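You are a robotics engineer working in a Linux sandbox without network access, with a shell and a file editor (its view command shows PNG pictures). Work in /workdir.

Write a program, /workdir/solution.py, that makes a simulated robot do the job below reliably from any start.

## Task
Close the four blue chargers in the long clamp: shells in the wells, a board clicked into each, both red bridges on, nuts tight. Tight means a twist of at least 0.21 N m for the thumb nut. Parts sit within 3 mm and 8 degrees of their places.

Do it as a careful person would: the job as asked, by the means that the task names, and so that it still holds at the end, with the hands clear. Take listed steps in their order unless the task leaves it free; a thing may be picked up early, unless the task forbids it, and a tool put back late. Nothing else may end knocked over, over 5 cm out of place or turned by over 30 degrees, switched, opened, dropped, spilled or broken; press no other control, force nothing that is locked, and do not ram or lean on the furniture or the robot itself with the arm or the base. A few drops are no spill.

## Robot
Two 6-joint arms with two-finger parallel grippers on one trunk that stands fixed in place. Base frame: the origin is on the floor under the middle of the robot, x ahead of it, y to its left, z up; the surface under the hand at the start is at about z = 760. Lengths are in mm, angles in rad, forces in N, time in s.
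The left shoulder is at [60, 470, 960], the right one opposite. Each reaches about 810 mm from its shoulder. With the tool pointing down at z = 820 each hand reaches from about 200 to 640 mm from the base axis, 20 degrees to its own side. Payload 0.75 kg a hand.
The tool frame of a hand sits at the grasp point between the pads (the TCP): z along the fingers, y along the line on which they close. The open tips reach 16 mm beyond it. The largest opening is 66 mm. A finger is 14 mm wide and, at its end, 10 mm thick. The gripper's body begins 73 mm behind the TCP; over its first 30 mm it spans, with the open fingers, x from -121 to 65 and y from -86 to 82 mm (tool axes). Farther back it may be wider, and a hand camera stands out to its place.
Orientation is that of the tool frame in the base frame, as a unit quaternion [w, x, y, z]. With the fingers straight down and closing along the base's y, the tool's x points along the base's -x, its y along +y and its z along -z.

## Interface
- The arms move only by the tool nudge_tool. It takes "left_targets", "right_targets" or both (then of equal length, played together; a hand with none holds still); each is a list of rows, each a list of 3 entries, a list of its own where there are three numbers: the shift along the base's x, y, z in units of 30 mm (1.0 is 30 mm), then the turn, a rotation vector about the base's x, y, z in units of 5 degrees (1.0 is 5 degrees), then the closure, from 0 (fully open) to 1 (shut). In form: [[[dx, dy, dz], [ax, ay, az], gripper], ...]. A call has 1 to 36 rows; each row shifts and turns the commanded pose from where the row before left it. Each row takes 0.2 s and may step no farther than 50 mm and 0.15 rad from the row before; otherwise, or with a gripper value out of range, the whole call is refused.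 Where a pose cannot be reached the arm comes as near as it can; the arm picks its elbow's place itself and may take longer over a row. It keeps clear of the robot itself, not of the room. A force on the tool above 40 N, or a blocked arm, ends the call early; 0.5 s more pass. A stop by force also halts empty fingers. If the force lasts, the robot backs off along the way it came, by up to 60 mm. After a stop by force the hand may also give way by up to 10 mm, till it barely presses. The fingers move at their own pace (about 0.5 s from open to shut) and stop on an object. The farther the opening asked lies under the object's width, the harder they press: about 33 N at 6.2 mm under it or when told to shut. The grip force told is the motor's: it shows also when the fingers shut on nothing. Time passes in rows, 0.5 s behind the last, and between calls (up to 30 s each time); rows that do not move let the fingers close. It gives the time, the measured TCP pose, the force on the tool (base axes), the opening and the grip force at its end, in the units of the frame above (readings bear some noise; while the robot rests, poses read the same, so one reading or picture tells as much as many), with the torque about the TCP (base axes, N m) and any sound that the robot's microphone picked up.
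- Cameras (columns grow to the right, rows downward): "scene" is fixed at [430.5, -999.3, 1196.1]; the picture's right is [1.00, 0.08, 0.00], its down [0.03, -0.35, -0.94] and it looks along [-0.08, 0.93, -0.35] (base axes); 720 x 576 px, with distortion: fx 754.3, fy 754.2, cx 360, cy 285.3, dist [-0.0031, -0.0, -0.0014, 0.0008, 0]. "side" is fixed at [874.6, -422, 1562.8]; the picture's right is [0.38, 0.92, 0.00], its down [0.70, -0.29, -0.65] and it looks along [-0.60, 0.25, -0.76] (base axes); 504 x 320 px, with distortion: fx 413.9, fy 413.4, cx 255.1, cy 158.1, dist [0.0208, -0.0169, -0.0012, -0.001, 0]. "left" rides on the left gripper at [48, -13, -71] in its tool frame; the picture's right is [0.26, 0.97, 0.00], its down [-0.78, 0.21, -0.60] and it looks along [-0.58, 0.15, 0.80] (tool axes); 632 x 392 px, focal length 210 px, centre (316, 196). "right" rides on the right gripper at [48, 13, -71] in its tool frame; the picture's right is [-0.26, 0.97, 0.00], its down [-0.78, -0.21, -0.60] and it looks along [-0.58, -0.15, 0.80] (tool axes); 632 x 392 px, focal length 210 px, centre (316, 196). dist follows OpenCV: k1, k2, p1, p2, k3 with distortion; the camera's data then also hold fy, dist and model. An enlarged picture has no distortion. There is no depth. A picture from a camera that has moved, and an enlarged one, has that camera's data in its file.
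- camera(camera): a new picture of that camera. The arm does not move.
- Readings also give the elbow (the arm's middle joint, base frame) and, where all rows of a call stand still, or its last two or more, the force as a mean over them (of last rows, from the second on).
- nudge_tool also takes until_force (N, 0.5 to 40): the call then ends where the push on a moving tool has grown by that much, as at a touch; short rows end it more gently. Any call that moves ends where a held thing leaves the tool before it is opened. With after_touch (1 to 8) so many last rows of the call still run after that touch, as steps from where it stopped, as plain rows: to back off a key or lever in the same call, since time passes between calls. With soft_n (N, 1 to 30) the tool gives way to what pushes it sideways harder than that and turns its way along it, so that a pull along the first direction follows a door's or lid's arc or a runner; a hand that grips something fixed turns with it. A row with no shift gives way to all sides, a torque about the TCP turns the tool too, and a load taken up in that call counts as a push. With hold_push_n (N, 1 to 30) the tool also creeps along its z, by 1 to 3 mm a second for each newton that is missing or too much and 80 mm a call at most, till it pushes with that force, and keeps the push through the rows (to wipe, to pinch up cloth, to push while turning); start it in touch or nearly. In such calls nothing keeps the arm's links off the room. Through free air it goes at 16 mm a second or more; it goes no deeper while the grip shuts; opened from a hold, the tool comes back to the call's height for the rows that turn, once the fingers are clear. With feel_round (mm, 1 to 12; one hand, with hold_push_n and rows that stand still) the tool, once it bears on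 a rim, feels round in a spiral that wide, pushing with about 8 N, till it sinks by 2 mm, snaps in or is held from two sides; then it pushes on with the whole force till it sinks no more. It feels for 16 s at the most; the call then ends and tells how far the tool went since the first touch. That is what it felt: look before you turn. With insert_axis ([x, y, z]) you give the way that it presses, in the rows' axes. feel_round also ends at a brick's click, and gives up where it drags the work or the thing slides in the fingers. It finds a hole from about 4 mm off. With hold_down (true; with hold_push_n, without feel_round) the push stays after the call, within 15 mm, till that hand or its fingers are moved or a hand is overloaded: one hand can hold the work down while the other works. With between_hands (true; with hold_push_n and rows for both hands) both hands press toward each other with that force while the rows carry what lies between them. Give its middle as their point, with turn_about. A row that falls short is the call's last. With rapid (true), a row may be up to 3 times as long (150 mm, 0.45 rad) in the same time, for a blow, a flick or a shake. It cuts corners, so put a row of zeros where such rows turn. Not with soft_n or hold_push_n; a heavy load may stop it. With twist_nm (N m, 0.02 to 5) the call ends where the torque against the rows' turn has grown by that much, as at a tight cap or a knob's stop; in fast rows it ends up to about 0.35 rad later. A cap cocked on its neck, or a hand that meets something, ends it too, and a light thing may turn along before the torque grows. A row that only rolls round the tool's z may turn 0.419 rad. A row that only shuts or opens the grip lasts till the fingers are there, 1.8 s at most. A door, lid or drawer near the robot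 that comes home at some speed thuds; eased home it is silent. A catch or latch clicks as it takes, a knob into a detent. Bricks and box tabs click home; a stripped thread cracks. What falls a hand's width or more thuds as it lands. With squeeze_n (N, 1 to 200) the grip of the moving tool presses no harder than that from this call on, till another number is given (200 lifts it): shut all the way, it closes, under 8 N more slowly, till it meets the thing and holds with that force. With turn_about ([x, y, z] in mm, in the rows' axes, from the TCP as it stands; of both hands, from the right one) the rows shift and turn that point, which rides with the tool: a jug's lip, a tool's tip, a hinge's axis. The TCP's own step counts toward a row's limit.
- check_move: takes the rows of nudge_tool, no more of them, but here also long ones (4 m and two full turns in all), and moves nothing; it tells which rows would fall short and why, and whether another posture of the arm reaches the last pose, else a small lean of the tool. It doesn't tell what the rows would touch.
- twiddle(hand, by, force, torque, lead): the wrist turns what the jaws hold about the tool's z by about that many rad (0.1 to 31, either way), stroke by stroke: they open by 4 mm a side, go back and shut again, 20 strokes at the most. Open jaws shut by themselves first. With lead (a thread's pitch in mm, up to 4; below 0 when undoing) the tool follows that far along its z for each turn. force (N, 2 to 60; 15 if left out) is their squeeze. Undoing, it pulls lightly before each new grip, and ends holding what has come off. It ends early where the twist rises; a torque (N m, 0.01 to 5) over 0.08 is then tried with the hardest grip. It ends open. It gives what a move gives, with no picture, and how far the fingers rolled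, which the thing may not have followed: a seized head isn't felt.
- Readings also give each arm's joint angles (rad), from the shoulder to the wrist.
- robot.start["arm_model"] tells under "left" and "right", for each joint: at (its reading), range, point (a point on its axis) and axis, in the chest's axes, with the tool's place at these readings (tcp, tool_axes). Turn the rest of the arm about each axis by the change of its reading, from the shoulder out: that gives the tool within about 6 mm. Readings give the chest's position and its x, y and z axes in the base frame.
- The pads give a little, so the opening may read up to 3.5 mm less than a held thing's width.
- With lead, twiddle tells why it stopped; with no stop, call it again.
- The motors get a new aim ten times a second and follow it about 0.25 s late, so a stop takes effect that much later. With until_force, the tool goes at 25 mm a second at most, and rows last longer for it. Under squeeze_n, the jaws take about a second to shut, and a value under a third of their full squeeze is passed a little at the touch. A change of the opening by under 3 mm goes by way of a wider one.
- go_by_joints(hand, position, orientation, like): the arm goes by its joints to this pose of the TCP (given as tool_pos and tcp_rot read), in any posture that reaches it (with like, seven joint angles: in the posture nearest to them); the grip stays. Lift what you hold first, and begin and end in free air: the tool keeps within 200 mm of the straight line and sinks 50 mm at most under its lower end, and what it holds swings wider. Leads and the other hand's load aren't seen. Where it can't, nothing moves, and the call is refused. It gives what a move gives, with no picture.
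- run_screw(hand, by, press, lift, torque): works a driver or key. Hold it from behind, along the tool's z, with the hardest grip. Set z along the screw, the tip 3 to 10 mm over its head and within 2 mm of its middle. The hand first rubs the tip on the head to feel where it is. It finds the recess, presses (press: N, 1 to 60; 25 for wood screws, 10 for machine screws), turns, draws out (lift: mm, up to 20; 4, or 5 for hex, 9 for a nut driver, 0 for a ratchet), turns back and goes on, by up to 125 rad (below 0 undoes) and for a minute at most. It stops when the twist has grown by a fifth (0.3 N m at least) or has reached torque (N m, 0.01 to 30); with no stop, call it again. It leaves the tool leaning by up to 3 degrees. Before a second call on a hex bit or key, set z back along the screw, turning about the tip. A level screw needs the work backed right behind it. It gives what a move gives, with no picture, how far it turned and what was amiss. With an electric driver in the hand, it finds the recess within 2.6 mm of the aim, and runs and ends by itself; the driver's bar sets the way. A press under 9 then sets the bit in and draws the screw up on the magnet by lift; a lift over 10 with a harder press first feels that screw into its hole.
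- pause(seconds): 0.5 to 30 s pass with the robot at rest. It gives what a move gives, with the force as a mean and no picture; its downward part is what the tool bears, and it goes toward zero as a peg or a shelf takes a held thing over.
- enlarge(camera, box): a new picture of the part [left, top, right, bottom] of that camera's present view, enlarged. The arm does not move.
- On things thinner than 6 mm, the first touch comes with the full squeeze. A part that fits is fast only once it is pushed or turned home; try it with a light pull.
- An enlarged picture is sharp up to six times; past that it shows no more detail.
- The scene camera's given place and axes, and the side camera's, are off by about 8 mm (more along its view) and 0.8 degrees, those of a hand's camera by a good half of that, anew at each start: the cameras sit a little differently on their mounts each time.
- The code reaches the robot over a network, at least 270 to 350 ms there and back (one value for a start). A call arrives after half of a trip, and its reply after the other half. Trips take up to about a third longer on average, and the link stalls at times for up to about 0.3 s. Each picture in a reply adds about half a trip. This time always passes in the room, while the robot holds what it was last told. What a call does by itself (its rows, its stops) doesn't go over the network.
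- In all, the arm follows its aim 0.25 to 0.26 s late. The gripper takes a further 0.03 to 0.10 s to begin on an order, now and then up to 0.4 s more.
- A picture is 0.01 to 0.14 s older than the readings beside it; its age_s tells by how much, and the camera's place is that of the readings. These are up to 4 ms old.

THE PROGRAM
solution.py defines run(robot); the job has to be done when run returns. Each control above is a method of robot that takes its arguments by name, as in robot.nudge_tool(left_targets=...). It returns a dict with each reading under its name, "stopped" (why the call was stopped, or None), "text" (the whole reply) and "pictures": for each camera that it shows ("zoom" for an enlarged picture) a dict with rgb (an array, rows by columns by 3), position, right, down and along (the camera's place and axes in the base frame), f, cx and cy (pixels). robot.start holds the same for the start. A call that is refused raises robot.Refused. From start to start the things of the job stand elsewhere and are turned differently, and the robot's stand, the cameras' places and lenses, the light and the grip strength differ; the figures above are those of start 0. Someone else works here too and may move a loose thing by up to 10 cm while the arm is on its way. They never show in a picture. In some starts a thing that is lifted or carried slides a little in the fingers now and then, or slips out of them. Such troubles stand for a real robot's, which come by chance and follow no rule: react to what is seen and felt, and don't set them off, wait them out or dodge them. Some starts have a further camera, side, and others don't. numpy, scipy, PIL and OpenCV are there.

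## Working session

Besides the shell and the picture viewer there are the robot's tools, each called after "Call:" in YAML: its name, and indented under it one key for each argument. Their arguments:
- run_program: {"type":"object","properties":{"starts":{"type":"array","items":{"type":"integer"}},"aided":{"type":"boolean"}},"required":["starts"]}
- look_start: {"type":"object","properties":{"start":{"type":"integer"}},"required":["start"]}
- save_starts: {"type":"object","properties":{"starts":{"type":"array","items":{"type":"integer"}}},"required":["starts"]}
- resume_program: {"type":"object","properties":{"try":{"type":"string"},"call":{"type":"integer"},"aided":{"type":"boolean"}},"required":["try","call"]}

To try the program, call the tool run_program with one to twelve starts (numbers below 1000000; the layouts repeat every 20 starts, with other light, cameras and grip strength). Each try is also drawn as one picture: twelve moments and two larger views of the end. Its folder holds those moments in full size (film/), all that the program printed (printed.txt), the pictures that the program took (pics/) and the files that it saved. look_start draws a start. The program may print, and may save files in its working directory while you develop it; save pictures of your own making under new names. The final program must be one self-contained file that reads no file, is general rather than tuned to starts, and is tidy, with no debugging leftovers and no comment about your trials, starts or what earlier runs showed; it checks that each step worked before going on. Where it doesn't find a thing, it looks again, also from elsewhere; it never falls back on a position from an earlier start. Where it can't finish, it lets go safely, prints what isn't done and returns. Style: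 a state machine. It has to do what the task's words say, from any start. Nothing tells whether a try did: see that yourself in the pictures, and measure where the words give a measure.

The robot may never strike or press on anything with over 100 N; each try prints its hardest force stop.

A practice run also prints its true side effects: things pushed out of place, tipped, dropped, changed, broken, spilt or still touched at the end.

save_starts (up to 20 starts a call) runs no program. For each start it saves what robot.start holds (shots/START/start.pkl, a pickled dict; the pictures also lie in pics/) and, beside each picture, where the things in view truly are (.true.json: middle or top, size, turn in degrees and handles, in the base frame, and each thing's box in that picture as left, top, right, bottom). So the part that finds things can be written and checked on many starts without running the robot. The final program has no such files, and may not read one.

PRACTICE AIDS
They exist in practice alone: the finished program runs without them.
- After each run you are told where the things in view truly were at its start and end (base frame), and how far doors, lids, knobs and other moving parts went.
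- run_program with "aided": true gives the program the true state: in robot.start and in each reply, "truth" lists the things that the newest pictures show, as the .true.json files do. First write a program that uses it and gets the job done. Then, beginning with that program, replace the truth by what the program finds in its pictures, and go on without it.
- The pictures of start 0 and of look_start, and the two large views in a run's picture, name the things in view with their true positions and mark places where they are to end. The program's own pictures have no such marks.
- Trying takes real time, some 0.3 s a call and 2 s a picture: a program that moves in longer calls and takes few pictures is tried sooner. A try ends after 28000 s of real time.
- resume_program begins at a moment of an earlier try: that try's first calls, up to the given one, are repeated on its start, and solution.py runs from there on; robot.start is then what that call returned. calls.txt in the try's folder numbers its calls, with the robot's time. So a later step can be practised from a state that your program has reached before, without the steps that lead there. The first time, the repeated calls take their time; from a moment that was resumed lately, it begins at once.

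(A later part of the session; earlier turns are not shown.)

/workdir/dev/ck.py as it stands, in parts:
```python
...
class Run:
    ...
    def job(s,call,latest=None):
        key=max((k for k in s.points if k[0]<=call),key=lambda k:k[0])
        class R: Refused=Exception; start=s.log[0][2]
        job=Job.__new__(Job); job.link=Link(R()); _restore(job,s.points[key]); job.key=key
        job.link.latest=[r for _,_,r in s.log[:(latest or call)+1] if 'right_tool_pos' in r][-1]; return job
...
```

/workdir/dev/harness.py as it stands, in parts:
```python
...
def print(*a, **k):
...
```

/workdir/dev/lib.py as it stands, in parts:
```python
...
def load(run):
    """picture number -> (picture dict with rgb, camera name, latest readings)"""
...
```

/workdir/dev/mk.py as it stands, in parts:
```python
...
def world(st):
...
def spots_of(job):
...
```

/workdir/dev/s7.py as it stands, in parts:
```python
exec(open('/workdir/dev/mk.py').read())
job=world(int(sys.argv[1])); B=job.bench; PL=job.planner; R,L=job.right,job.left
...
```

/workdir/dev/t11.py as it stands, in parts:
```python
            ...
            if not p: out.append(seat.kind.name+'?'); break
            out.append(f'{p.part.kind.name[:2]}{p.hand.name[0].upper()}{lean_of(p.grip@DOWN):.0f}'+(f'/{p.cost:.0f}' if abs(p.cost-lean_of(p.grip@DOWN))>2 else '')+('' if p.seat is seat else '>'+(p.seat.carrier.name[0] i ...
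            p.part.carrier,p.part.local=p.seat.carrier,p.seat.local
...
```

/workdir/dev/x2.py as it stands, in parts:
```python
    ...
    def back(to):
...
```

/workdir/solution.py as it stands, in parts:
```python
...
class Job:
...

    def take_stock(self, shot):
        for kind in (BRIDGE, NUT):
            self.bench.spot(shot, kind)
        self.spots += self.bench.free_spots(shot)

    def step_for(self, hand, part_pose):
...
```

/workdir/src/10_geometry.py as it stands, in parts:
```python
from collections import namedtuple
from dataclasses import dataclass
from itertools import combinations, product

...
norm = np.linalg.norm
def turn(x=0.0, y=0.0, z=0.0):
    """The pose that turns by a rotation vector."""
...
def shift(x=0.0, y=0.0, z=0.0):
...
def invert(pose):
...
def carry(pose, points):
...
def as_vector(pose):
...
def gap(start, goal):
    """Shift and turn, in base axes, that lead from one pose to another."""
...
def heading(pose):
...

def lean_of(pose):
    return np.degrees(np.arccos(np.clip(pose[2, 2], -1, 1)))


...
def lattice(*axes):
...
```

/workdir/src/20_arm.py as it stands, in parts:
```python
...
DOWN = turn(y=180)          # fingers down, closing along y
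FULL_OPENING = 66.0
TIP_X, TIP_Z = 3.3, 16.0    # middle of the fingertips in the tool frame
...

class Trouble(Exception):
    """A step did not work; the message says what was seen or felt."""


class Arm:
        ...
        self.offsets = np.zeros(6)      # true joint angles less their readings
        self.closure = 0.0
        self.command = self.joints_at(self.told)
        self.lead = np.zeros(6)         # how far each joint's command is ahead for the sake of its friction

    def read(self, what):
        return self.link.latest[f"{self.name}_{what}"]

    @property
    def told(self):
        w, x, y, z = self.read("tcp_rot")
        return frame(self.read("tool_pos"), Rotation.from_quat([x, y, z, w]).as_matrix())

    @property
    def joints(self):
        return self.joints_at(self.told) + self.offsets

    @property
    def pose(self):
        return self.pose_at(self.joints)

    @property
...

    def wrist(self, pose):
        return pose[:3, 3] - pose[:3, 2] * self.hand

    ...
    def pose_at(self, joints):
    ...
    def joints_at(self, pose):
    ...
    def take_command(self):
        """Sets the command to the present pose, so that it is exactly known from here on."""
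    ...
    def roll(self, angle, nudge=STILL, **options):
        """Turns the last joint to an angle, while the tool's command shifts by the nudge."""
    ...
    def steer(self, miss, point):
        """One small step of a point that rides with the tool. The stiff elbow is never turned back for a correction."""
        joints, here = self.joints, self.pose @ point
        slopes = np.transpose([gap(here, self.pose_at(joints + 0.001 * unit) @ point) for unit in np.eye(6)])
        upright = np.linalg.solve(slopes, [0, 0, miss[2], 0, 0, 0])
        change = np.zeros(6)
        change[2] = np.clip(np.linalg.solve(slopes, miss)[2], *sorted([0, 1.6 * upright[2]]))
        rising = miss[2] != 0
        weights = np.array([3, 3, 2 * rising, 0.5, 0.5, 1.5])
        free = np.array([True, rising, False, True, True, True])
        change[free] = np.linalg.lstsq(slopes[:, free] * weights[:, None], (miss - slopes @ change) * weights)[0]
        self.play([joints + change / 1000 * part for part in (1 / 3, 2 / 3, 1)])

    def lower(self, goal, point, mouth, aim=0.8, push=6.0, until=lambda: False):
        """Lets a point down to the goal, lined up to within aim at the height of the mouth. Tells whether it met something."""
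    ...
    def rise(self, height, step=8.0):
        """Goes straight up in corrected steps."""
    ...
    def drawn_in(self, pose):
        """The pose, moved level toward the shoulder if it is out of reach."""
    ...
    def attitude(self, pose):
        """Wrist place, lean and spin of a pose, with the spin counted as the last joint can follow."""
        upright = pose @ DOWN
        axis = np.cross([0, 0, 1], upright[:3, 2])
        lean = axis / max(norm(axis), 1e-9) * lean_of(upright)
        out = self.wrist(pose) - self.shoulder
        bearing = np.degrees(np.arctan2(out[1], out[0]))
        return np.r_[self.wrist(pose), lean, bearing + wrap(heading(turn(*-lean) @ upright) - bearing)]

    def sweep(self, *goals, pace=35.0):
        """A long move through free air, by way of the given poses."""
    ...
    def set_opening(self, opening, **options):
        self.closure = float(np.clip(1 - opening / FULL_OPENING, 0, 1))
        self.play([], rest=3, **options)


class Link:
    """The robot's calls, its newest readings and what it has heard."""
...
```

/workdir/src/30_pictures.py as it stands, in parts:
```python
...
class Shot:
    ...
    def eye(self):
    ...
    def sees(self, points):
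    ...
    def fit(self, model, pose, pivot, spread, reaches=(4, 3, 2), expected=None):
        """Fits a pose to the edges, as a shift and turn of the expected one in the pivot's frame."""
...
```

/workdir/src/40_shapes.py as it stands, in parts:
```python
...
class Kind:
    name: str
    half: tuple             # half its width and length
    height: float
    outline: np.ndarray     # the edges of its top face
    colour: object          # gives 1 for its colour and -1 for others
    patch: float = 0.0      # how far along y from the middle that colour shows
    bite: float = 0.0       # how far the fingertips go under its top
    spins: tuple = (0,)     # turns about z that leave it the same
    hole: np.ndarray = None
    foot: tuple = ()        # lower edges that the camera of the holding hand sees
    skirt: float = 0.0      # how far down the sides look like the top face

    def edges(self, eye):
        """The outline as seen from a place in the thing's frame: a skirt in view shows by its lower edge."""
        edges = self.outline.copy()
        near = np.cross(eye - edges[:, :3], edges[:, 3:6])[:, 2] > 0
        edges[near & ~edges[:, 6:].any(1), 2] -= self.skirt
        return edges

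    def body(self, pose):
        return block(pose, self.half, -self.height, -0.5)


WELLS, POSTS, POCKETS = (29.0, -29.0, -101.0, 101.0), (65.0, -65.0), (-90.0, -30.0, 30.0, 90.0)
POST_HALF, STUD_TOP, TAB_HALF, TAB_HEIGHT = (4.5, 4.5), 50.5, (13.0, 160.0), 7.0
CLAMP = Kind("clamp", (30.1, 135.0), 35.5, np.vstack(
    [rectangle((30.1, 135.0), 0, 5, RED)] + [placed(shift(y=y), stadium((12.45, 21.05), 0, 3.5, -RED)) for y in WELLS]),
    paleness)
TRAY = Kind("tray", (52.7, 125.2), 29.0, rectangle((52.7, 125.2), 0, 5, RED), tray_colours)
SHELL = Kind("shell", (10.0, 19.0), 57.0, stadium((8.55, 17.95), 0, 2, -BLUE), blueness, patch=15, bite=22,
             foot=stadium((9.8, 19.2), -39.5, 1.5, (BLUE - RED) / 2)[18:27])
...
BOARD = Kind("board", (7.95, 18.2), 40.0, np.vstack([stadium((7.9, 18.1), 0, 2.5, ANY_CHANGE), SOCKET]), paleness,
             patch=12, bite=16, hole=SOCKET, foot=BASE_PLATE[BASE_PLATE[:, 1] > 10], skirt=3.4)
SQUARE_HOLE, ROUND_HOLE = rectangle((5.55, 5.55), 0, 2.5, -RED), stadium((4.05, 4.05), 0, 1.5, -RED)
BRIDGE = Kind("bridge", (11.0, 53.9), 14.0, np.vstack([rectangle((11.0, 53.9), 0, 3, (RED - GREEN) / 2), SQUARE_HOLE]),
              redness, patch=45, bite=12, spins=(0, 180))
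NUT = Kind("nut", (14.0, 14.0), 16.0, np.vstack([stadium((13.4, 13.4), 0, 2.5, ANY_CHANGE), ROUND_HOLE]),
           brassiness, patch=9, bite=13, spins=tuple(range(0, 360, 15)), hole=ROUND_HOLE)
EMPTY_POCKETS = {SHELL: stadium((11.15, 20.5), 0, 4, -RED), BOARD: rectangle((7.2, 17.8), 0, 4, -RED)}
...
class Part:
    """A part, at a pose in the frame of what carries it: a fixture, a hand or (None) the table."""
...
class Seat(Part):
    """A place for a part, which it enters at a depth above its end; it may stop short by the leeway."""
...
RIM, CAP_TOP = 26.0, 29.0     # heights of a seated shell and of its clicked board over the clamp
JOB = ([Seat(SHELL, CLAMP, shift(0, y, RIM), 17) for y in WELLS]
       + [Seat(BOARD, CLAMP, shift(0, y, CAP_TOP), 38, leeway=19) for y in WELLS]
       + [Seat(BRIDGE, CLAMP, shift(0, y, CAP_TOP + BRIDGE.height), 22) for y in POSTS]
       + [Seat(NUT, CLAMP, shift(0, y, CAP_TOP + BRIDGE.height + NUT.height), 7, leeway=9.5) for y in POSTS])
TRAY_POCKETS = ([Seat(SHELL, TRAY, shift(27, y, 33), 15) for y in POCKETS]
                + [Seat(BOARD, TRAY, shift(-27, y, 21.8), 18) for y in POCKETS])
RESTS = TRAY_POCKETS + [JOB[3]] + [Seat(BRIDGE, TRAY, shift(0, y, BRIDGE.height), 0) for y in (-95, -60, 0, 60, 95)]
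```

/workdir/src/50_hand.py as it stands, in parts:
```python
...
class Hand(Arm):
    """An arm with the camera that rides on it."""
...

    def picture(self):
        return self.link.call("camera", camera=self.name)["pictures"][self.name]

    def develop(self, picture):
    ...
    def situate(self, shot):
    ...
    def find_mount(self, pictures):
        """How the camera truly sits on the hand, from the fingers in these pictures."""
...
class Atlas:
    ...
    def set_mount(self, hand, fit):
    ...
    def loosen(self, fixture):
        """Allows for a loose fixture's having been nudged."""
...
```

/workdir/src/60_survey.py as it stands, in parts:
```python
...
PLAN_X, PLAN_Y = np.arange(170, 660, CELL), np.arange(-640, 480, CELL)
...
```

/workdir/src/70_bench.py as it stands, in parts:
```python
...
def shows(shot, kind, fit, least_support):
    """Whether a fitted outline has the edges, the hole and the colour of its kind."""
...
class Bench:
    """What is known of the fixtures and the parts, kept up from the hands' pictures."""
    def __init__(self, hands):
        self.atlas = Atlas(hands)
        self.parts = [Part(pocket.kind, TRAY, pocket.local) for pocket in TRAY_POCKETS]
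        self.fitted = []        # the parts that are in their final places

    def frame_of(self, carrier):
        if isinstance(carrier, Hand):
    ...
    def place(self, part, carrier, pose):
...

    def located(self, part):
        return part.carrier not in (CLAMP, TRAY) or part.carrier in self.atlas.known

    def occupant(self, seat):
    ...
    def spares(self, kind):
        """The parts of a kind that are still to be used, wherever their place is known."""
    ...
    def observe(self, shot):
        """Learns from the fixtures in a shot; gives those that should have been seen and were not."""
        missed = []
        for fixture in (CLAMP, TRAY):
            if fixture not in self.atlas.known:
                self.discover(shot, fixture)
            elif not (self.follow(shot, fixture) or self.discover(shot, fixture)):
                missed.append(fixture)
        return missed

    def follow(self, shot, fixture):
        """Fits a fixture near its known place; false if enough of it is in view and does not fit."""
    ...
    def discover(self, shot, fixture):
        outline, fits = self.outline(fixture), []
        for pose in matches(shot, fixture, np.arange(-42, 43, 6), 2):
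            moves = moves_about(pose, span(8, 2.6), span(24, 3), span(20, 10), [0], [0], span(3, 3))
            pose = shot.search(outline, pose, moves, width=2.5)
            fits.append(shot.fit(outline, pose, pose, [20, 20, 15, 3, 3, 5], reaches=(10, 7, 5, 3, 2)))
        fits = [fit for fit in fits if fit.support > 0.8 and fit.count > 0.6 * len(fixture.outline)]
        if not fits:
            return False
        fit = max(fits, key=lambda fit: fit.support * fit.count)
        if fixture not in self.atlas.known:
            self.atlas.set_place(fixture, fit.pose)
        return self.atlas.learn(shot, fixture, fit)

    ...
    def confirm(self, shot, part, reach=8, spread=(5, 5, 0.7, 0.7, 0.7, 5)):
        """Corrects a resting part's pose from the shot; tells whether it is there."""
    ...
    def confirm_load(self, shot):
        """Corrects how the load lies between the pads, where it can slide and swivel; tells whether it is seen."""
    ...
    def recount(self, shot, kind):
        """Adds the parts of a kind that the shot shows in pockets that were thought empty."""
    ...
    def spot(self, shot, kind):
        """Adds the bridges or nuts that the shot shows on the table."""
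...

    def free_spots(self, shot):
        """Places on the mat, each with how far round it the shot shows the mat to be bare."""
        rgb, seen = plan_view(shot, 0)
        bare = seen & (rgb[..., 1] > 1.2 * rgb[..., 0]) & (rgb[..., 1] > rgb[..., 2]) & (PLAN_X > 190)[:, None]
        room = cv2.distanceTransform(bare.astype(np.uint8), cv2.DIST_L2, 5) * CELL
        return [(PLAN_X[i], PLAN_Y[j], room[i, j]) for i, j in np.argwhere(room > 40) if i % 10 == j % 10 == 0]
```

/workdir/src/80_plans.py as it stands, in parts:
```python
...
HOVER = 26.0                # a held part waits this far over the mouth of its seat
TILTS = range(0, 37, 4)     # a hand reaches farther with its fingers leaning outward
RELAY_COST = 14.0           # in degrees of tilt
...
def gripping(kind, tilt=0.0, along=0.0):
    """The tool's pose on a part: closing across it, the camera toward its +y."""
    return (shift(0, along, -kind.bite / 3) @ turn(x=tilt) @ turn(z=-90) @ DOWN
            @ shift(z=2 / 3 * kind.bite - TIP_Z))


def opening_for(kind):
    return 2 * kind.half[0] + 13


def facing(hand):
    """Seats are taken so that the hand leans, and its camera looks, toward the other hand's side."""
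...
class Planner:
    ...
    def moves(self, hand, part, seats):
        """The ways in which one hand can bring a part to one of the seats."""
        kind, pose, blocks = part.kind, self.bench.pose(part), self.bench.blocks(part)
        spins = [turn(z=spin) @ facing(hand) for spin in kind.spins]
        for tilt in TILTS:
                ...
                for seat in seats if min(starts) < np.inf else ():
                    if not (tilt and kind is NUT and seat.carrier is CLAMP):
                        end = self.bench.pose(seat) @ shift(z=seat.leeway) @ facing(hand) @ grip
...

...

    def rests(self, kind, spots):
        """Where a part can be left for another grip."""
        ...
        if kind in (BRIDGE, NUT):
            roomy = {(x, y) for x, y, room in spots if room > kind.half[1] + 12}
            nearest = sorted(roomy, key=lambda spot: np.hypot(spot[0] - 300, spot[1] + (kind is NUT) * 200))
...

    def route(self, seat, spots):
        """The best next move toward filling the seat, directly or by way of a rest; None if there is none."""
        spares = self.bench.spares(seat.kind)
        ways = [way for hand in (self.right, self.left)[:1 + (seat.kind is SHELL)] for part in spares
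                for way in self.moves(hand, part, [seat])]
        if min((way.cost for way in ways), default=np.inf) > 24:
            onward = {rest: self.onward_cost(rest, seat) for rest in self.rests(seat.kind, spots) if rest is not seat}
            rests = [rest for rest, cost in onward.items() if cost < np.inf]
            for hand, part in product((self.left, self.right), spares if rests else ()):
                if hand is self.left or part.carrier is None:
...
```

```bash
cd /workdir; cat > src/90_job.py <<'EOF'
# ------------------------------------------------------------------ the job

CLEAR_HEIGHT = 875.0        # on the way, nothing hangs lower than this
MOST_TROUBLES = 12          # for one seat
OVERSHOOT = 10.0            # a part is let down at most this far past its seat
STROKE = 2.6                # rad that the last joint turns to either side
MOST_STROKES = 13
LIGHT_GRIP, FULL_GRIP = 12, 200
SEATED_TWIST, LEAST_TWIST, GOOD_TWIST = 0.12, 0.25, 0.29    # N m
PROBES = [(0, 0), (0, 0), (0.9, 0), (-0.9, 0), (0, 2), (0, -2), (1.8, 0), (-1.8, 0)]    # aims at a seat, try by try


def vantage(x, y, z, pitch, yaw):
    return shift(x, y, z) @ turn(y=pitch) @ turn(z=yaw) @ DOWN


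PARKS = {"right": vantage(300, -400, 1080, 0, -60), "left": vantage(300, 300, 1080, 0, -15)}
VANTAGES = {"right": [vantage(380, -260, 1100, 8, 15), vantage(490, -260, 1060, 8, 15), vantage(450, -200, 1000, 0, -60),
                      vantage(450, -500, 1020, 0, -90), vantage(330, -130, 1020, 0, -90)],
            "left": [PARKS["left"], vantage(480, 280, 1060, 8, -15), vantage(420, 260, 1020, 0, 60),
                     vantage(330, 130, 1020, 0, 90)]}


class Job:
    """The state machine: each state is a method that gives the next one."""

    def __init__(self, robot):
        self.link = Link(robot)
        self.right, self.left = Hand(self.link, "right"), Hand(self.link, "left")
        self.bench = Bench([self.right, self.left])
        self.planner = Planner(self.bench, self.right, self.left)
        self.open_seats = list(JOB)
        self.hand = self.right      # the hand at work; the other one is parked
        self.plan = None
        self.origin = None          # where the part in hand was taken from
        self.fastened = False       # whether that part has been clicked home or screwed tight
        self.troubles = self.probes = self.strokes = 0

    def run(self):
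        state = self.survey
        while state:
            try:
                state = state()
            except Trouble as trouble:
                print(f"Trouble: {trouble}.")
                self.troubles += 1
                state = self.recover if self.troubles <= MOST_TROUBLES else self.give_up

    # ---- moving and looking

    def employ(self, hand):
        if hand is not self.hand:
            self.travel(PARKS[self.hand.name])
        self.hand = hand

    def travel(self, goal):
        """Moves up, across and down, unless the goal is close by."""
        hand, goal = self.hand, self.hand.drawn_in(goal)
        hang = TIP_Z + (hand.load.kind.height if hand.load else 0)
        vias = [hand.drawn_in(shift(z=CLEAR_HEIGHT + hang - pose[2, 3]) @ pose)
                for pose in (hand.pose, goal) if pose[2, 3] - hang < CLEAR_HEIGHT]
        step = gap(hand.pose, goal)
        hand.sweep(*(vias if norm(step[:2]) > 30 or norm(step[3:]) > 40 else []), goal, pace=20 if hand.load else 35)

    def look(self):
        shot = self.hand.develop(self.hand.picture())
        self.bench.observe(shot)
        return shot

    def views(self):
        """Shots from where the hand is, then from higher up, then from farther back."""
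        yield self.look()
        for step in (shift(z=30), shift(y=-25 * self.hand.side, z=20)):
            self.hand.sweep(self.hand.drawn_in(step @ self.hand.pose))
            yield self.look()

    def seat_pose(self):
        """Where the part is to end, turned as the hand will hold it there."""
        seat = self.plan.seat
        pose = self.bench.pose(seat)
        if seat in BOARD_SEATS:
            shell = self.bench.pose(self.bench.occupant(Part(SHELL, CLAMP, seat.local)))
            pose = shift(*shell[:2, 3], pose[2, 3]) @ turn(z=heading(shell))
        if seat in NUT_SEATS:
            return pose @ turn(z=np.degrees(self.hand.joints_at(pose @ self.plan.grip)[5] + STROKE))
        return pose @ facing(self.hand)

    def standing(self):
        """How high the part stands over its seat."""
        return self.bench.pose(self.plan.part)[2, 3] - self.bench.pose(self.plan.seat)[2, 3]

    # ---- states: finding

    def survey(self):
        """Both cameras learn how they sit on their hands, and find the fixtures and the parts."""
        for hand, count in ((self.left, 1), (self.right, 3)):
            pictures = [self.link.robot.start["pictures"][hand.name]]
            hand.take_command()
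            for pose in VANTAGES[hand.name][:count]:
                hand.sweep(pose)
                pictures.append(hand.picture())
            self.bench.atlas.set_mount(hand, hand.find_mount(pictures))
            shots = [hand.develop(picture) for picture in pictures]
            for step in (self.bench.observe, self.bench.take_stock):
                for shot in shots:
                    hand.situate(shot)
                    step(shot)
        self.open_seats[:4] = self.planner.well_order()
        return self.choose

    def choose(self):
        if not self.open_seats:
            return self.finish
        self.plan = self.planner.route(self.open_seats[0])
        return self.approach if self.plan else self.search

    def search(self):
        """Looks from one place after another until there is a way to go on."""
        seat, self.bench.spots = self.open_seats[0], []
        for hand in (self.hand, self.left if self.hand is self.right else self.right):
            self.employ(hand)
            for pose in sorted(VANTAGES[hand.name], key=lambda pose: norm(gap(hand.pose, pose)[:2])):
                self.travel(pose)
                shot = self.look()
                self.bench.take_stock(shot)
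                self.bench.recount(shot, seat.kind)
                if self.planner.route(seat):
                    return self.choose
        self.troubles += MOST_TROUBLES // 2
        raise Trouble(f"no {seat.kind.name} was found within reach")

    # ---- states: bringing a part to its seat

    def approach(self):
        """Hovers over the part and makes sure of its place."""
        _, hand, part, spin, grip, _ = self.plan
        self.employ(hand)
        hand.closure = closure_for(part.kind.opening)
        self.travel(shift(z=part.kind.bite + 26) @ upright(self.bench.pose(part)) @ spin @ grip)
        self.bench.atlas.loosen(TRAY)
        for shot in self.views():
            if not self.bench.located(part):
                raise Trouble("the tray is not where it was")
            if self.bench.confirm(shot, part, 10, part.kind.play):
                return self.grasp
        self.bench.parts.remove(part)
        self.bench.take_stock(shot)
        raise Trouble(f"the {part.kind.name} is not where it was")

    def grasp(self):
        _, hand, part, spin, grip, _ = self.plan
        kind, pose, tips = part.kind, self.bench.pose(part), shift(z=TIP_Z)
        goal = upright(pose) @ spin @ grip
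        step = gap(hand.pose, goal)
        if norm(step[:2]) > 5 or step[2] < -kind.bite - 40:
            hand.sweep(shift(z=kind.bite + 15) @ goal)
        if hand.lower(goal @ tips, tips, 3, aim=1.2) and gap(hand.pose, goal)[2] < -kind.bite / 2:
            raise Trouble(f"the fingers met something over the {kind.name}")
        hand.set_opening(0, squeeze_n=FULL_GRIP)
        if abs(hand.opening - 2 * kind.half[0] + 1) > 3:
            raise Trouble(f"the fingers closed to {hand.opening:.0f} mm on the {kind.name}")
        self.origin = next((seat for seat in RESTS + JOB if self.bench.occupant(seat) is part),
                           Seat(kind, part.carrier, part.local, 0))
        self.bench.pick_up(part, hand, pose @ spin)
        self.fastened, self.probes, self.strokes = False, 0, 0
        hand.rise(self.origin.depth + 8)
        return self.bring

    def bring(self):
        """Holds the part over its seat and looks at both."""
        hand, seat = self.hand, self.plan.seat
        self.travel(hand.placing(self.seat_pose() @ shift(z=seat.depth + HOVER)))
        hand.check_hold()
        self.bench.atlas.loosen(TRAY)
        if not any(self.bench.confirm_load(shot) for shot in self.views()):
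            print(f"The {seat.kind.name} is felt but not seen in the fingers.")
        if not self.bench.located(seat):
            raise Trouble("the tray is not where it was")
        if seat in NUT_SEATS and hand.holds_askew() and (rests := self.planner.rests(NUT)):
            self.plan = self.plan._replace(seat=rests[0])
            return self.bring
        return self.insert

    def insert(self):
        hand, seat = self.hand, self.plan.seat
        pose = self.seat_pose() @ shift(*PROBES[self.probes % len(PROBES)])
        foot = shift(z=-min(seat.kind.height, 45))
        goal, point = pose @ foot, hand.load.local @ foot
        step = gap(hand.pose @ point, goal)
        if seat in NUT_SEATS:
            hand.take_command()
        if norm(step[:2]) > 5 or norm(step[3:]) > 4 or step[2] < -seat.depth - HOVER - 15:
            hand.sweep(hand.placing(pose @ shift(z=seat.depth + HOVER - 8)))
        met = hand.lower(goal @ shift(z=-OVERSHOOT), point, seat.depth + OVERSHOOT, push=5)
        hand.check_hold()
        if met and self.standing() < seat.leeway:
            return self.thread if seat in NUT_SEATS else self.release
        self.probes += 1
        standing = self.standing()
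        hand.rise(seat.depth - standing + 8)
        raise Trouble(f"the {seat.kind.name} stopped {standing:.0f} mm over its seat")

    def release(self):
        _, hand, part, _, _, seat = self.plan
        self.bench.put_down(hand, seat, upright(self.bench.pose(part)) @ facing(hand))
        hand.set_opening(part.kind.opening)
        hand.rise(part.kind.bite + 20, step=12)
        return self.click if seat in BOARD_SEATS else self.verify

    # ---- states: fastening

    def click(self):
        """Presses the board home with the shut fingertips, beside its socket."""
        hand, tips = self.hand, shift(TIP_X, 0, TIP_Z)
        for along in (8, -8):
            goal = self.seat_pose() @ shift(y=along) @ turn(z=-90) @ DOWN
            hand.closure = 1.0
            hand.sweep(shift(z=18) @ goal @ invert(tips))
            self.link.heard = ""
            pressed = hand.lower(shift(z=-8) @ goal, tips, 14, aim=1.5, push=16, until=lambda: "snap" in self.link.heard)
            hand.rise(20, step=12)
            if "snap" in self.link.heard:
                break
        self.fastened = pressed
        hand.set_opening(BOARD.opening)
        return self.verify

    def thread(self):
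        """Gives the nut its first turn, so that it stays on the stud when it is let go."""
        hand, pose = self.hand, self.seat_pose() @ shift(z=self.standing())
        self.bench.put_down(hand, self.plan.seat, pose)
        self.bench.place(self.plan.part, CLAMP, pose)
        hand.roll(STROKE, hand.told[:3, 3] + [0, 0, 3] - hand.pose_at(hand.command)[:3, 3])
        return self.screw

    def nut_miss(self):
        """The shift that brings the fingers to their place on the nut."""
        return gap(self.hand.pose, self.seat_pose() @ shift(z=self.standing() + TIP_Z - 11))[:3]

    def regrip(self, angle, squeeze):
        """Lets go of the nut, sees how far down it is, turns the wrist back and grips it again."""
        hand = self.hand
        hand.set_opening(NUT.opening + 1)
        self.bench.confirm(self.look(), self.plan.part, 3, (1, 1, 3, 1, 1, 0.1))
        hand.roll(angle)
        for _ in range(3):
            if norm(self.nut_miss() * [1, 1, 0.7]) > 2.5:
                hand.roll(angle + 1.3, 0.8 * self.nut_miss())
                hand.roll(angle)
        nudge = 0.7 * self.nut_miss() - [0, 0, 1]
        hand.set_opening(0, squeeze_n=squeeze)
        if abs(hand.opening - 2 * NUT.half[0] + 1) > 3:
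            raise Trouble(f"the fingers closed to {hand.opening:.0f} mm on the nut")
        return nudge

    def straddle(self):
        """Sets the open fingers round a nut that is on its stud."""
        hand, goal = self.hand, self.seat_pose() @ shift(z=self.standing() + 2) @ self.plan.grip
        self.travel(shift(z=35) @ goal)
        hand.take_command()
        if hand.lower(goal, np.eye(4), 12, aim=1.5) and gap(hand.pose, goal)[2] < -4:
            raise Trouble("the fingers met something over the nut")
        return self.screw

    def screw(self):
        """One stroke of the wrist, with a grip so light that the pads slip when the nut seats."""
        self.hand.roll(STROKE, self.regrip(-STROKE, LIGHT_GRIP))
        self.strokes += 1
        seated = self.hand.twist > SEATED_TWIST and self.standing() < 2
        return self.tighten if seated or self.strokes >= MOST_STROKES else self.screw

    def tighten(self):
        """Turns the nut on in small steps with the full grip, until the twist is well over the least that is asked."""
        hand, twists, steady = self.hand, [0.0] * 3, []
        self.regrip(-2.0, FULL_GRIP)
        while hand.command[5] < STROKE and max(steady, default=0) < GOOD_TWIST:
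            hand.roll(hand.command[5] + 0.12)
            twists.append(hand.twist)
            steady.append(np.mean(twists[-4:]))
        self.fastened = max(steady) > LEAST_TWIST
        hand.set_opening(NUT.opening)
        hand.rise(30, step=12)
        return self.verify

    # ---- states: checking and ending

    def verify(self):
        """Looks whether the part sits where it was put."""
        _, _, part, _, _, seat = self.plan
        spread = (2, 2, 2, 2, 2, 0.1 if part.kind is NUT else 3)
        if not any(self.bench.confirm(shot, part, 4, spread) for shot in self.views()):
            self.bench.parts.remove(part)
            raise Trouble(f"the {part.kind.name} is not seen in its seat")
        if seat is not self.open_seats[0]:
            return self.choose
        if self.standing() > 2.5 or (seat in BOARD_SEATS + NUT_SEATS and not self.fastened):
            self.troubles += 2
            print(f"Trouble: the {part.kind.name} is not home; it stands {self.standing():.1f} mm over its seat.")
            return (self.give_up if self.troubles > MOST_TROUBLES
                    else {BOARD: self.click, NUT: self.straddle}.get(part.kind, self.choose))
        self.bench.fitted.append(part)
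        self.open_seats.remove(seat)
        self.troubles = 0
        return self.choose

    def recover(self):
        """Goes on from whatever the hand still holds or has put down."""
        hand = self.hand
        if hand.load:
            hand.check_hold()
            if self.bench.located(self.plan.seat):
                return self.bring
            self.travel(VANTAGES[hand.name][0])
            self.look()
            return self.bring
        if not self.plan:
            return self.choose
        part = self.plan.part
        if part.carrier is hand:
            self.bench.parts.remove(part)
        hand.set_opening(part.kind.opening)
        if hand.pose[2, 3] < self.bench.pose(part)[2, 3] + 25:
            hand.rise(30, step=12)
        return self.verify if self.bench.occupant(self.plan.seat) is part else self.choose

    def give_up(self):
        """Puts back what the hand holds and lets go."""
        hand = self.hand
        with suppress(Trouble):
            if hand.load:
                home = self.bench.pose(self.origin) @ facing(hand)
                self.travel(hand.placing(home @ shift(z=self.origin.depth + HOVER)))
                hand.lower(home @ shift(z=-OVERSHOOT), hand.load.local, self.origin.depth + OVERSHOOT)
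        with suppress(Trouble):
            hand.load = None
            hand.set_opening(NUT.opening)
        return self.finish

    def finish(self):
        with suppress(Trouble):
            self.travel(PARKS[self.hand.name])
        for kind in (SHELL, BOARD, BRIDGE, NUT):
            if count := sum(seat.kind is kind for seat in self.open_seats):
                print(f"Not done: {count} x {kind.name}.")
        if not self.open_seats:
            print("Done: the four chargers are closed in the clamp and both nuts are tight.")


def run(robot):
    Job(robot).run()
EOF
python3 - <<'EOF'
def sub(p,*pairs):
    s=open(p).read()
    for a,b in pairs:
        assert a in s,(p,a)
        s=s.replace(a,b)
    open(p,'w').write(s)
sub('src/10_geometry.py',("from collections import namedtuple\n","from collections import namedtuple\nfrom contextlib import suppress\n"),
 ("def lean_of(pose):",'''def upright(pose):
    return shift(*pose[:3, 3]) @ turn(z=heading(pose))


def lean_of(pose):'''))
sub('src/20_arm.py',('''class Trouble(Exception):''','''def closure_for(opening):
    return float(np.clip(1 - opening / FULL_OPENING, 0, 1))


class Trouble(Exception):'''),
 ("self.closure = float(np.clip(1 - opening / FULL_OPENING, 0, 1))\n        self.play","self.closure = closure_for(opening)\n        self.play"),
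 ('''    def wrist(self, pose):''','''    @property
    def twist(self):
        """The torque against a clockwise turn about the fingers."""
        return -self.told[:3, 2] @ self.read("ft_torque")

    def wrist(self, pose):'''),
 ('''        upright = pose @ DOWN
        axis = np.cross([0, 0, 1], upright[:3, 2])
        lean = axis / max(norm(axis), 1e-9) * lean_of(upright)''','''        flipped = pose @ DOWN
        axis = np.cross([0, 0, 1], flipped[:3, 2])
        lean = axis / max(norm(axis), 1e-9) * lean_of(flipped)'''),("turn(*-lean) @ upright)","turn(*-lean) @ flipped)"),
 ("upright = np.linalg.solve(slopes, [0, 0, miss[2], 0, 0, 0])","vertical = np.linalg.solve(slopes, [0, 0, miss[2], 0, 0, 0])"),("1.6 * upright[2]","1.6 * vertical[2]"))
sub('src/40_shapes.py',
 ('''    skirt: float = 0.0      # how far down the sides look like the top face

''','''    skirt: float = 0.0      # how far down the sides look like the top face
    play: tuple = (6, 6, 0.7, 0.7, 0.7, 5)     # how far its pose may be from where it was last seen

    @property
    def opening(self):
        return 2 * self.half[0] + 13

'''),
 ("spins=tuple(range(0, 360, 15)), hole=ROUND_HOLE)","spins=tuple(range(0, 360, 15)), hole=ROUND_HOLE,\n           play=(6, 6, 1, 8, 8, 0.1))"),
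 ('''JOB = ([Seat(SHELL, CLAMP, shift(0, y, RIM), 17) for y in WELLS]
       + [Seat(BOARD, CLAMP, shift(0, y, CAP_TOP), 38, leeway=19) for y in WELLS]
       + [Seat(BRIDGE, CLAMP, shift(0, y, CAP_TOP + BRIDGE.height), 22) for y in POSTS]
       + [Seat(NUT, CLAMP, shift(0, y, CAP_TOP + BRIDGE.height + NUT.height), 7, leeway=9.5) for y in POSTS])
''','''SHELL_SEATS = [Seat(SHELL, CLAMP, shift(0, y, RIM), 17) for y in WELLS]
BOARD_SEATS = [Seat(BOARD, CLAMP, shift(0, y, CAP_TOP), 38, leeway=19) for y in WELLS]
BRIDGE_SEATS = [Seat(BRIDGE, CLAMP, shift(0, y, CAP_TOP + BRIDGE.height), 22) for y in POSTS]
NUT_SEATS = [Seat(NUT, CLAMP, shift(0, y, CAP_TOP + BRIDGE.height + NUT.height), 7, leeway=9.5) for y in POSTS]
JOB = SHELL_SEATS + BOARD_SEATS + BRIDGE_SEATS + NUT_SEATS
'''),("[JOB[3]]","SHELL_SEATS[:1]"),("(29.0, -29.0, -101.0, 101.0)","(101.0, 29.0, -29.0, -101.0)"))
sub('src/50_hand.py',('''    def picture(self):''','''    def placing(self, pose):
        """The tool's pose that puts the load at this pose."""
        return pose @ invert(self.load.local)

    def check_hold(self):
        if self.opening < self.load.kind.half[0]:
            part, self.load = self.load, None
            raise Trouble(f"the {part.kind.name} has slipped out of the fingers")

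    def holds_askew(self):
        """Whether the load's axis is too far from the wrist's to be turned about it."""
        return lean_of(self.load.local @ DOWN) > 5 or norm(self.load.local[:2, 3]) > 3.5

    def picture(self):'''))
sub('src/70_bench.py',
 ('''        self.fitted = []        # the parts that are in their final places
''','''        self.fitted = []        # the parts that are in their final places
        self.spots = []         # places on the mat, each with how far round it the mat is bare
'''),
 ('''    def located(self, part):''','''    def pick_up(self, part, hand, pose):
        """Books a part as held; the pads draw it to their middle and square it up."""
        self.place(part, hand, pose)
        x, _, z = part.local[:3, 3]
        axis = part.local[:3, 2]
        part.local = shift(x, 0, z) @ turn(y=np.degrees(np.arctan2(-axis[0], -axis[2]))) @ invert(ACROSS)
        hand.load = part

    def put_down(self, hand, seat, pose):
        part, hand.load = hand.load, None
        self.place(part, seat.carrier, pose)
        part.local[2, 3] = seat.local[2, 3]

    def located(self, part):'''),
 ('''        """Learns from the fixtures in a shot; gives those that should have been seen and were not."""
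        missed = []
        for fixture in (CLAMP, TRAY):
            if fixture not in self.atlas.known:
                self.discover(shot, fixture)
            elif not (self.follow(shot, fixture) or self.discover(shot, fixture)):
                missed.append(fixture)
        return missed
''','''        """Learns from the fixtures in a shot. The tray is loose: if it does not show where it was, it is sought anew."""
        for fixture in (CLAMP, TRAY):
            if fixture in self.atlas.known and self.follow(shot, fixture):
                continue
            if fixture is TRAY:
                self.atlas.known.discard(TRAY)
            self.discover(shot, fixture)
'''),
 ('''        fits = [fit for fit in fits if fit.support > 0.8 and fit.count > 0.6 * len(fixture.outline)]
''','''        ends = lattice([0], [-fixture.half[1], fixture.half[1]], [0])
        fits = [fit for fit in fits if fit.support > 0.8 and fit.count > 0.6 * len(fixture.outline)
                and shot.sees(carry(fit.pose, ends)).any()]
'''),
 ('''    def free_spots(self, shot):
        """Places on the mat, each with how far round it the shot shows the mat to be bare."""
''','''    def take_stock(self, shot):
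        """Adds the loose parts and the bare places that the shot shows."""
        for kind in (BRIDGE, NUT):
            self.spot(shot, kind)
'''),
 ("        return [(PLAN_X[i]","        self.spots += [(PLAN_X[i]"))
sub('src/80_plans.py',
 ('''def opening_for(kind):
    return 2 * kind.half[0] + 13


''',''),("opening_for(kind)","kind.opening"),("@ turn(z=-90) @ DOWN\n            @ shift(z=2 / 3 * kind.bite - TIP_Z))","@ ACROSS @ shift(z=2 / 3 * kind.bite - TIP_Z)"),
 ("return (shift(0, along","return shift(0, along"),("range(0, 37, 4) ","range(0, 41, 4) "),
 ("kind is NUT and seat.carrier is CLAMP","seat in NUT_SEATS"),
 ("def rests(self, kind, spots):","def rests(self, kind):"),("in spots if","in self.bench.spots if"),("def route(self, seat, spots):","def route(self, seat):"),("self.rests(seat.kind, spots)","self.rests(seat.kind)"),
 ("        spares = self.bench.spares(seat.kind)\n","        spares = self.bench.spares(seat.kind) if self.bench.located(seat) else []\n"),
 ("for rest in self.rests(seat.kind) if rest is not seat}","for rest in self.rests(seat.kind) if rest is not seat}"),
 ("        if min((way.cost for way in ways), default=np.inf) > 24:","        if spares and min((way.cost for way in ways), default=np.inf) > 24:"),
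 ("spares if rests else ()","spares if rests else ()"))
s=open('src/80_plans.py').read().rstrip()+'''

    def forecast(self, seats):
        """The cost of filling these seats in this order."""
        parts, fitted, total = self.bench.parts, self.bench.fitted, 0.0
        self.bench.parts, self.bench.fitted = [replace(part) for part in parts], []
        for seat in seats:
            for _ in range(3):
                plan = self.route(seat)
                total += plan.cost if plan else 1000
                if plan:
                    plan.part.carrier, plan.part.local = plan.seat.carrier, plan.seat.local
                if plan and plan.seat is seat:
                    self.bench.fitted.append(plan.part)
                    break
        self.bench.parts, self.bench.fitted = parts, fitted
        return total

    def well_order(self):
        """A leaning hand wants empty wells behind it, but the well nearest the tray may be needed as a rest."""
        return min((SHELL_SEATS, SHELL_SEATS[1:] + SHELL_SEATS[:1]), key=self.forecast)


'''
open('src/80_plans.py','w').write(s)
sub('src/10_geometry.py',("import dataclass","import dataclass, replace"))
sub('src/20_arm.py',("FULL_OPENING = 66.0","ACROSS = turn(z=-90) @ DOWN     # the tool in the frame of a part that it grips across its width\nFULL_OPENING = 66.0"))
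sub('src/90_job.py',("@ turn(z=-90) @ DOWN","@ ACROSS"))
EOF
cat > dev/s8.py <<'EOF'
exec(open('/workdir/dev/mk.py').read())
import time
for st in map(int,sys.argv[1:]):
    job=world(st); B=job.bench; PL=job.planner
    if st>=20:
        rg=np.random.default_rng(st); d=rg.uniform(-10,10,2); B.atlas.state[24:26]+=d; B.atlas.state[27:29]+=d
        for p in B.parts:
            if p.carrier is None: p.local=shift(*d)@p.local
    B.spots=spots_of(job); out=[]; t0=time.time()
    job.open_seats[:4]=PL.well_order(); t1=time.time()-t0
    for seat in job.open_seats:
        for _ in range(3):
            p=PL.route(seat)
            if not p: out.append(seat.kind.name+'?'); break
            out.append(f'{p.part.kind.name[:2]}{p.hand.name[0].upper()}{lean_of(p.grip@DOWN):.0f}'+(f'/{p.cost:.0f}' if abs(p.cost-lean_of(p.grip@DOWN))>2 else '')+('' if p.seat is seat else '>'+(p.seat.carrier.name[0] if p.seat.carrier else 'm')))
            p.part.carrier,p.part.local=p.seat.carrier,p.seat.local
            if p.seat is seat: B.fitted.append(p.part); break
    print(st,'ABCD'[JOB.index(job.open_seats[0])],*out,f'{t1:.0f}s',flush=True)
EOF
cat > dev/s11.py <<'EOF'
exec(open('/workdir/dev/mk.py').read())
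job=world(0); h=job.right; B=job.bench; p=B.parts[0]
for tilt in (0,20):
    pose=h.pose@invert(gripping(SHELL,tilt))@shift(1,2,3)@turn(5,2,2)
    B.pick_up(p,h,pose); print(as_vector(gripping(SHELL,tilt)@p.local), h.holds_askew())
EOF
sed -i "s/job=Job.__new__(Job); job.link=Link(R()); _restore(job,s.points\[key\]); job.key=key/job=Job.__new__(Job); job.link=Link(R()); _restore(job,s.points[key]); job.key=key; job.bench.__dict__.setdefault('spots',[])/" dev/ck.py
python3 dev/s11.py; python3 dev/s8.py 6 26 46 66 2 0 > tmp/a.txt & python3 dev/s8.py 9 29 49 69 7 27 5 > tmp/b.txt; wait; cat tmp/a.txt tmp/b.txt
```

```text
[-0.    2.    3.    4.97  0.    0.  ] False
[-0.    2.    3.    4.97 -0.   -0.  ] True
6 A shR0/4 shR16/22 shR36 shL40/58>t shR36 boR0 boR4 boR20 boL16/37>t boR20 brR0 brL0/14>m brR0 nuR0 nuR0 1s
26 A shR0 shR16/19 shR32/37 shL40/60>t shR32/37 boR0 boR4 boR20 boL16/36>t boR20 brR0 brL0/14>m brR0 nuR0 nuR0 1s
46 A shR0/5 shR20 shR36/38 shell? boR0 boR4 boR20 boL20/38>t boR20 brR0 brL0/14>m brR0 nuR0 nuR0 1s
66 A shR4/8 shR20/25 shR40 shL40/62>t shR40 boR0 boR8 boR24 boL16/40>t boR24 brR0 brL0/14>m brR0 nuR0 nuR0 1s
2 A shR20 shL16/36>t shR20 shL16/36>t shR20 shL16/36>t shR20 boR8 boL0/23>t boR8 boL0/23>t boR8 boL0/23>t boR8 brR0 brL20/36>m brR0 nuR0 nuR4/25>m nuR0 3s
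0 A shR0 shR0 shR4 shR20 boR0 boR0 boR0 boR4/9 brR0 brR0/3 nuR0 nuR0 1s
9 B shR40 shL36/54>c shR0/6 shL36/54>c shR0/6 shL36 boR24 boL0/38>t boR24 boL0/38>t boR24 boL0/38>t boR24 brL0/14>m brR0 brL0/15>m brR0 nuR0 nuR0 5s
29 B shR36 shL0/51>t shR36 shL0/51>t shR36 shL32/35 boR20/24 boL0/38>t boR20/24 boL0/38>t boR20/24 boL0/38>t boR20/24 brL0/14>m brR0 brL0/15>m brR0 nuR0 nuR0 3s
49 B shR36/42 shL32/55>c shR0/6 shL32/55>c shR0/6 shL32/37 boR24 boL0/38>t boR24 boL0/38>t boR24 boL0/38>t boR24 brL0/14>m brR0 brL0/15>m brR0 nuR0 nuR0 4s
69 B shR40 shL36/55>c shR0/6 shL36/55>c shR0/6 shL36 boR24 boL0/39>t boR24 boL0/39>t boR24 boL0/39>t boR24 brL0/14>m brR0 brL0/15>m brR0 nuR0 nuR0 4s
7 A shR32/34 shL4/49>t shR32/34 shL4/49>t shR32/34 shL4/49>t shR32/34 boR16/22 boL0/36>t boR16/22 boL0/36>t boR16/22 boL0/36>t boR16/22 brR0 brR0/13 nuR0 nuR16/61>m nuR0 5s
27 A shR32/34 shL8/49>t shR32/34 shL8/49>t shR32/34 shL8/49>t shR32/34 boR16/21 boL0/35>t boR16/21 boL0/35>t boR16/21 boL0/35>t boR16/21 brR0 brR0/12 nuR0 nuR16/62>m nuR0 4s
5 A shR24 shL0/40>t shR24 shL0/40>t shR24 shL0/40>t shR24 boR12 boL0/26>t boR12 boL0/26>t boR12 boL0/26>t boR12 brR0 brR12 nuR0 nuR0 3s
```

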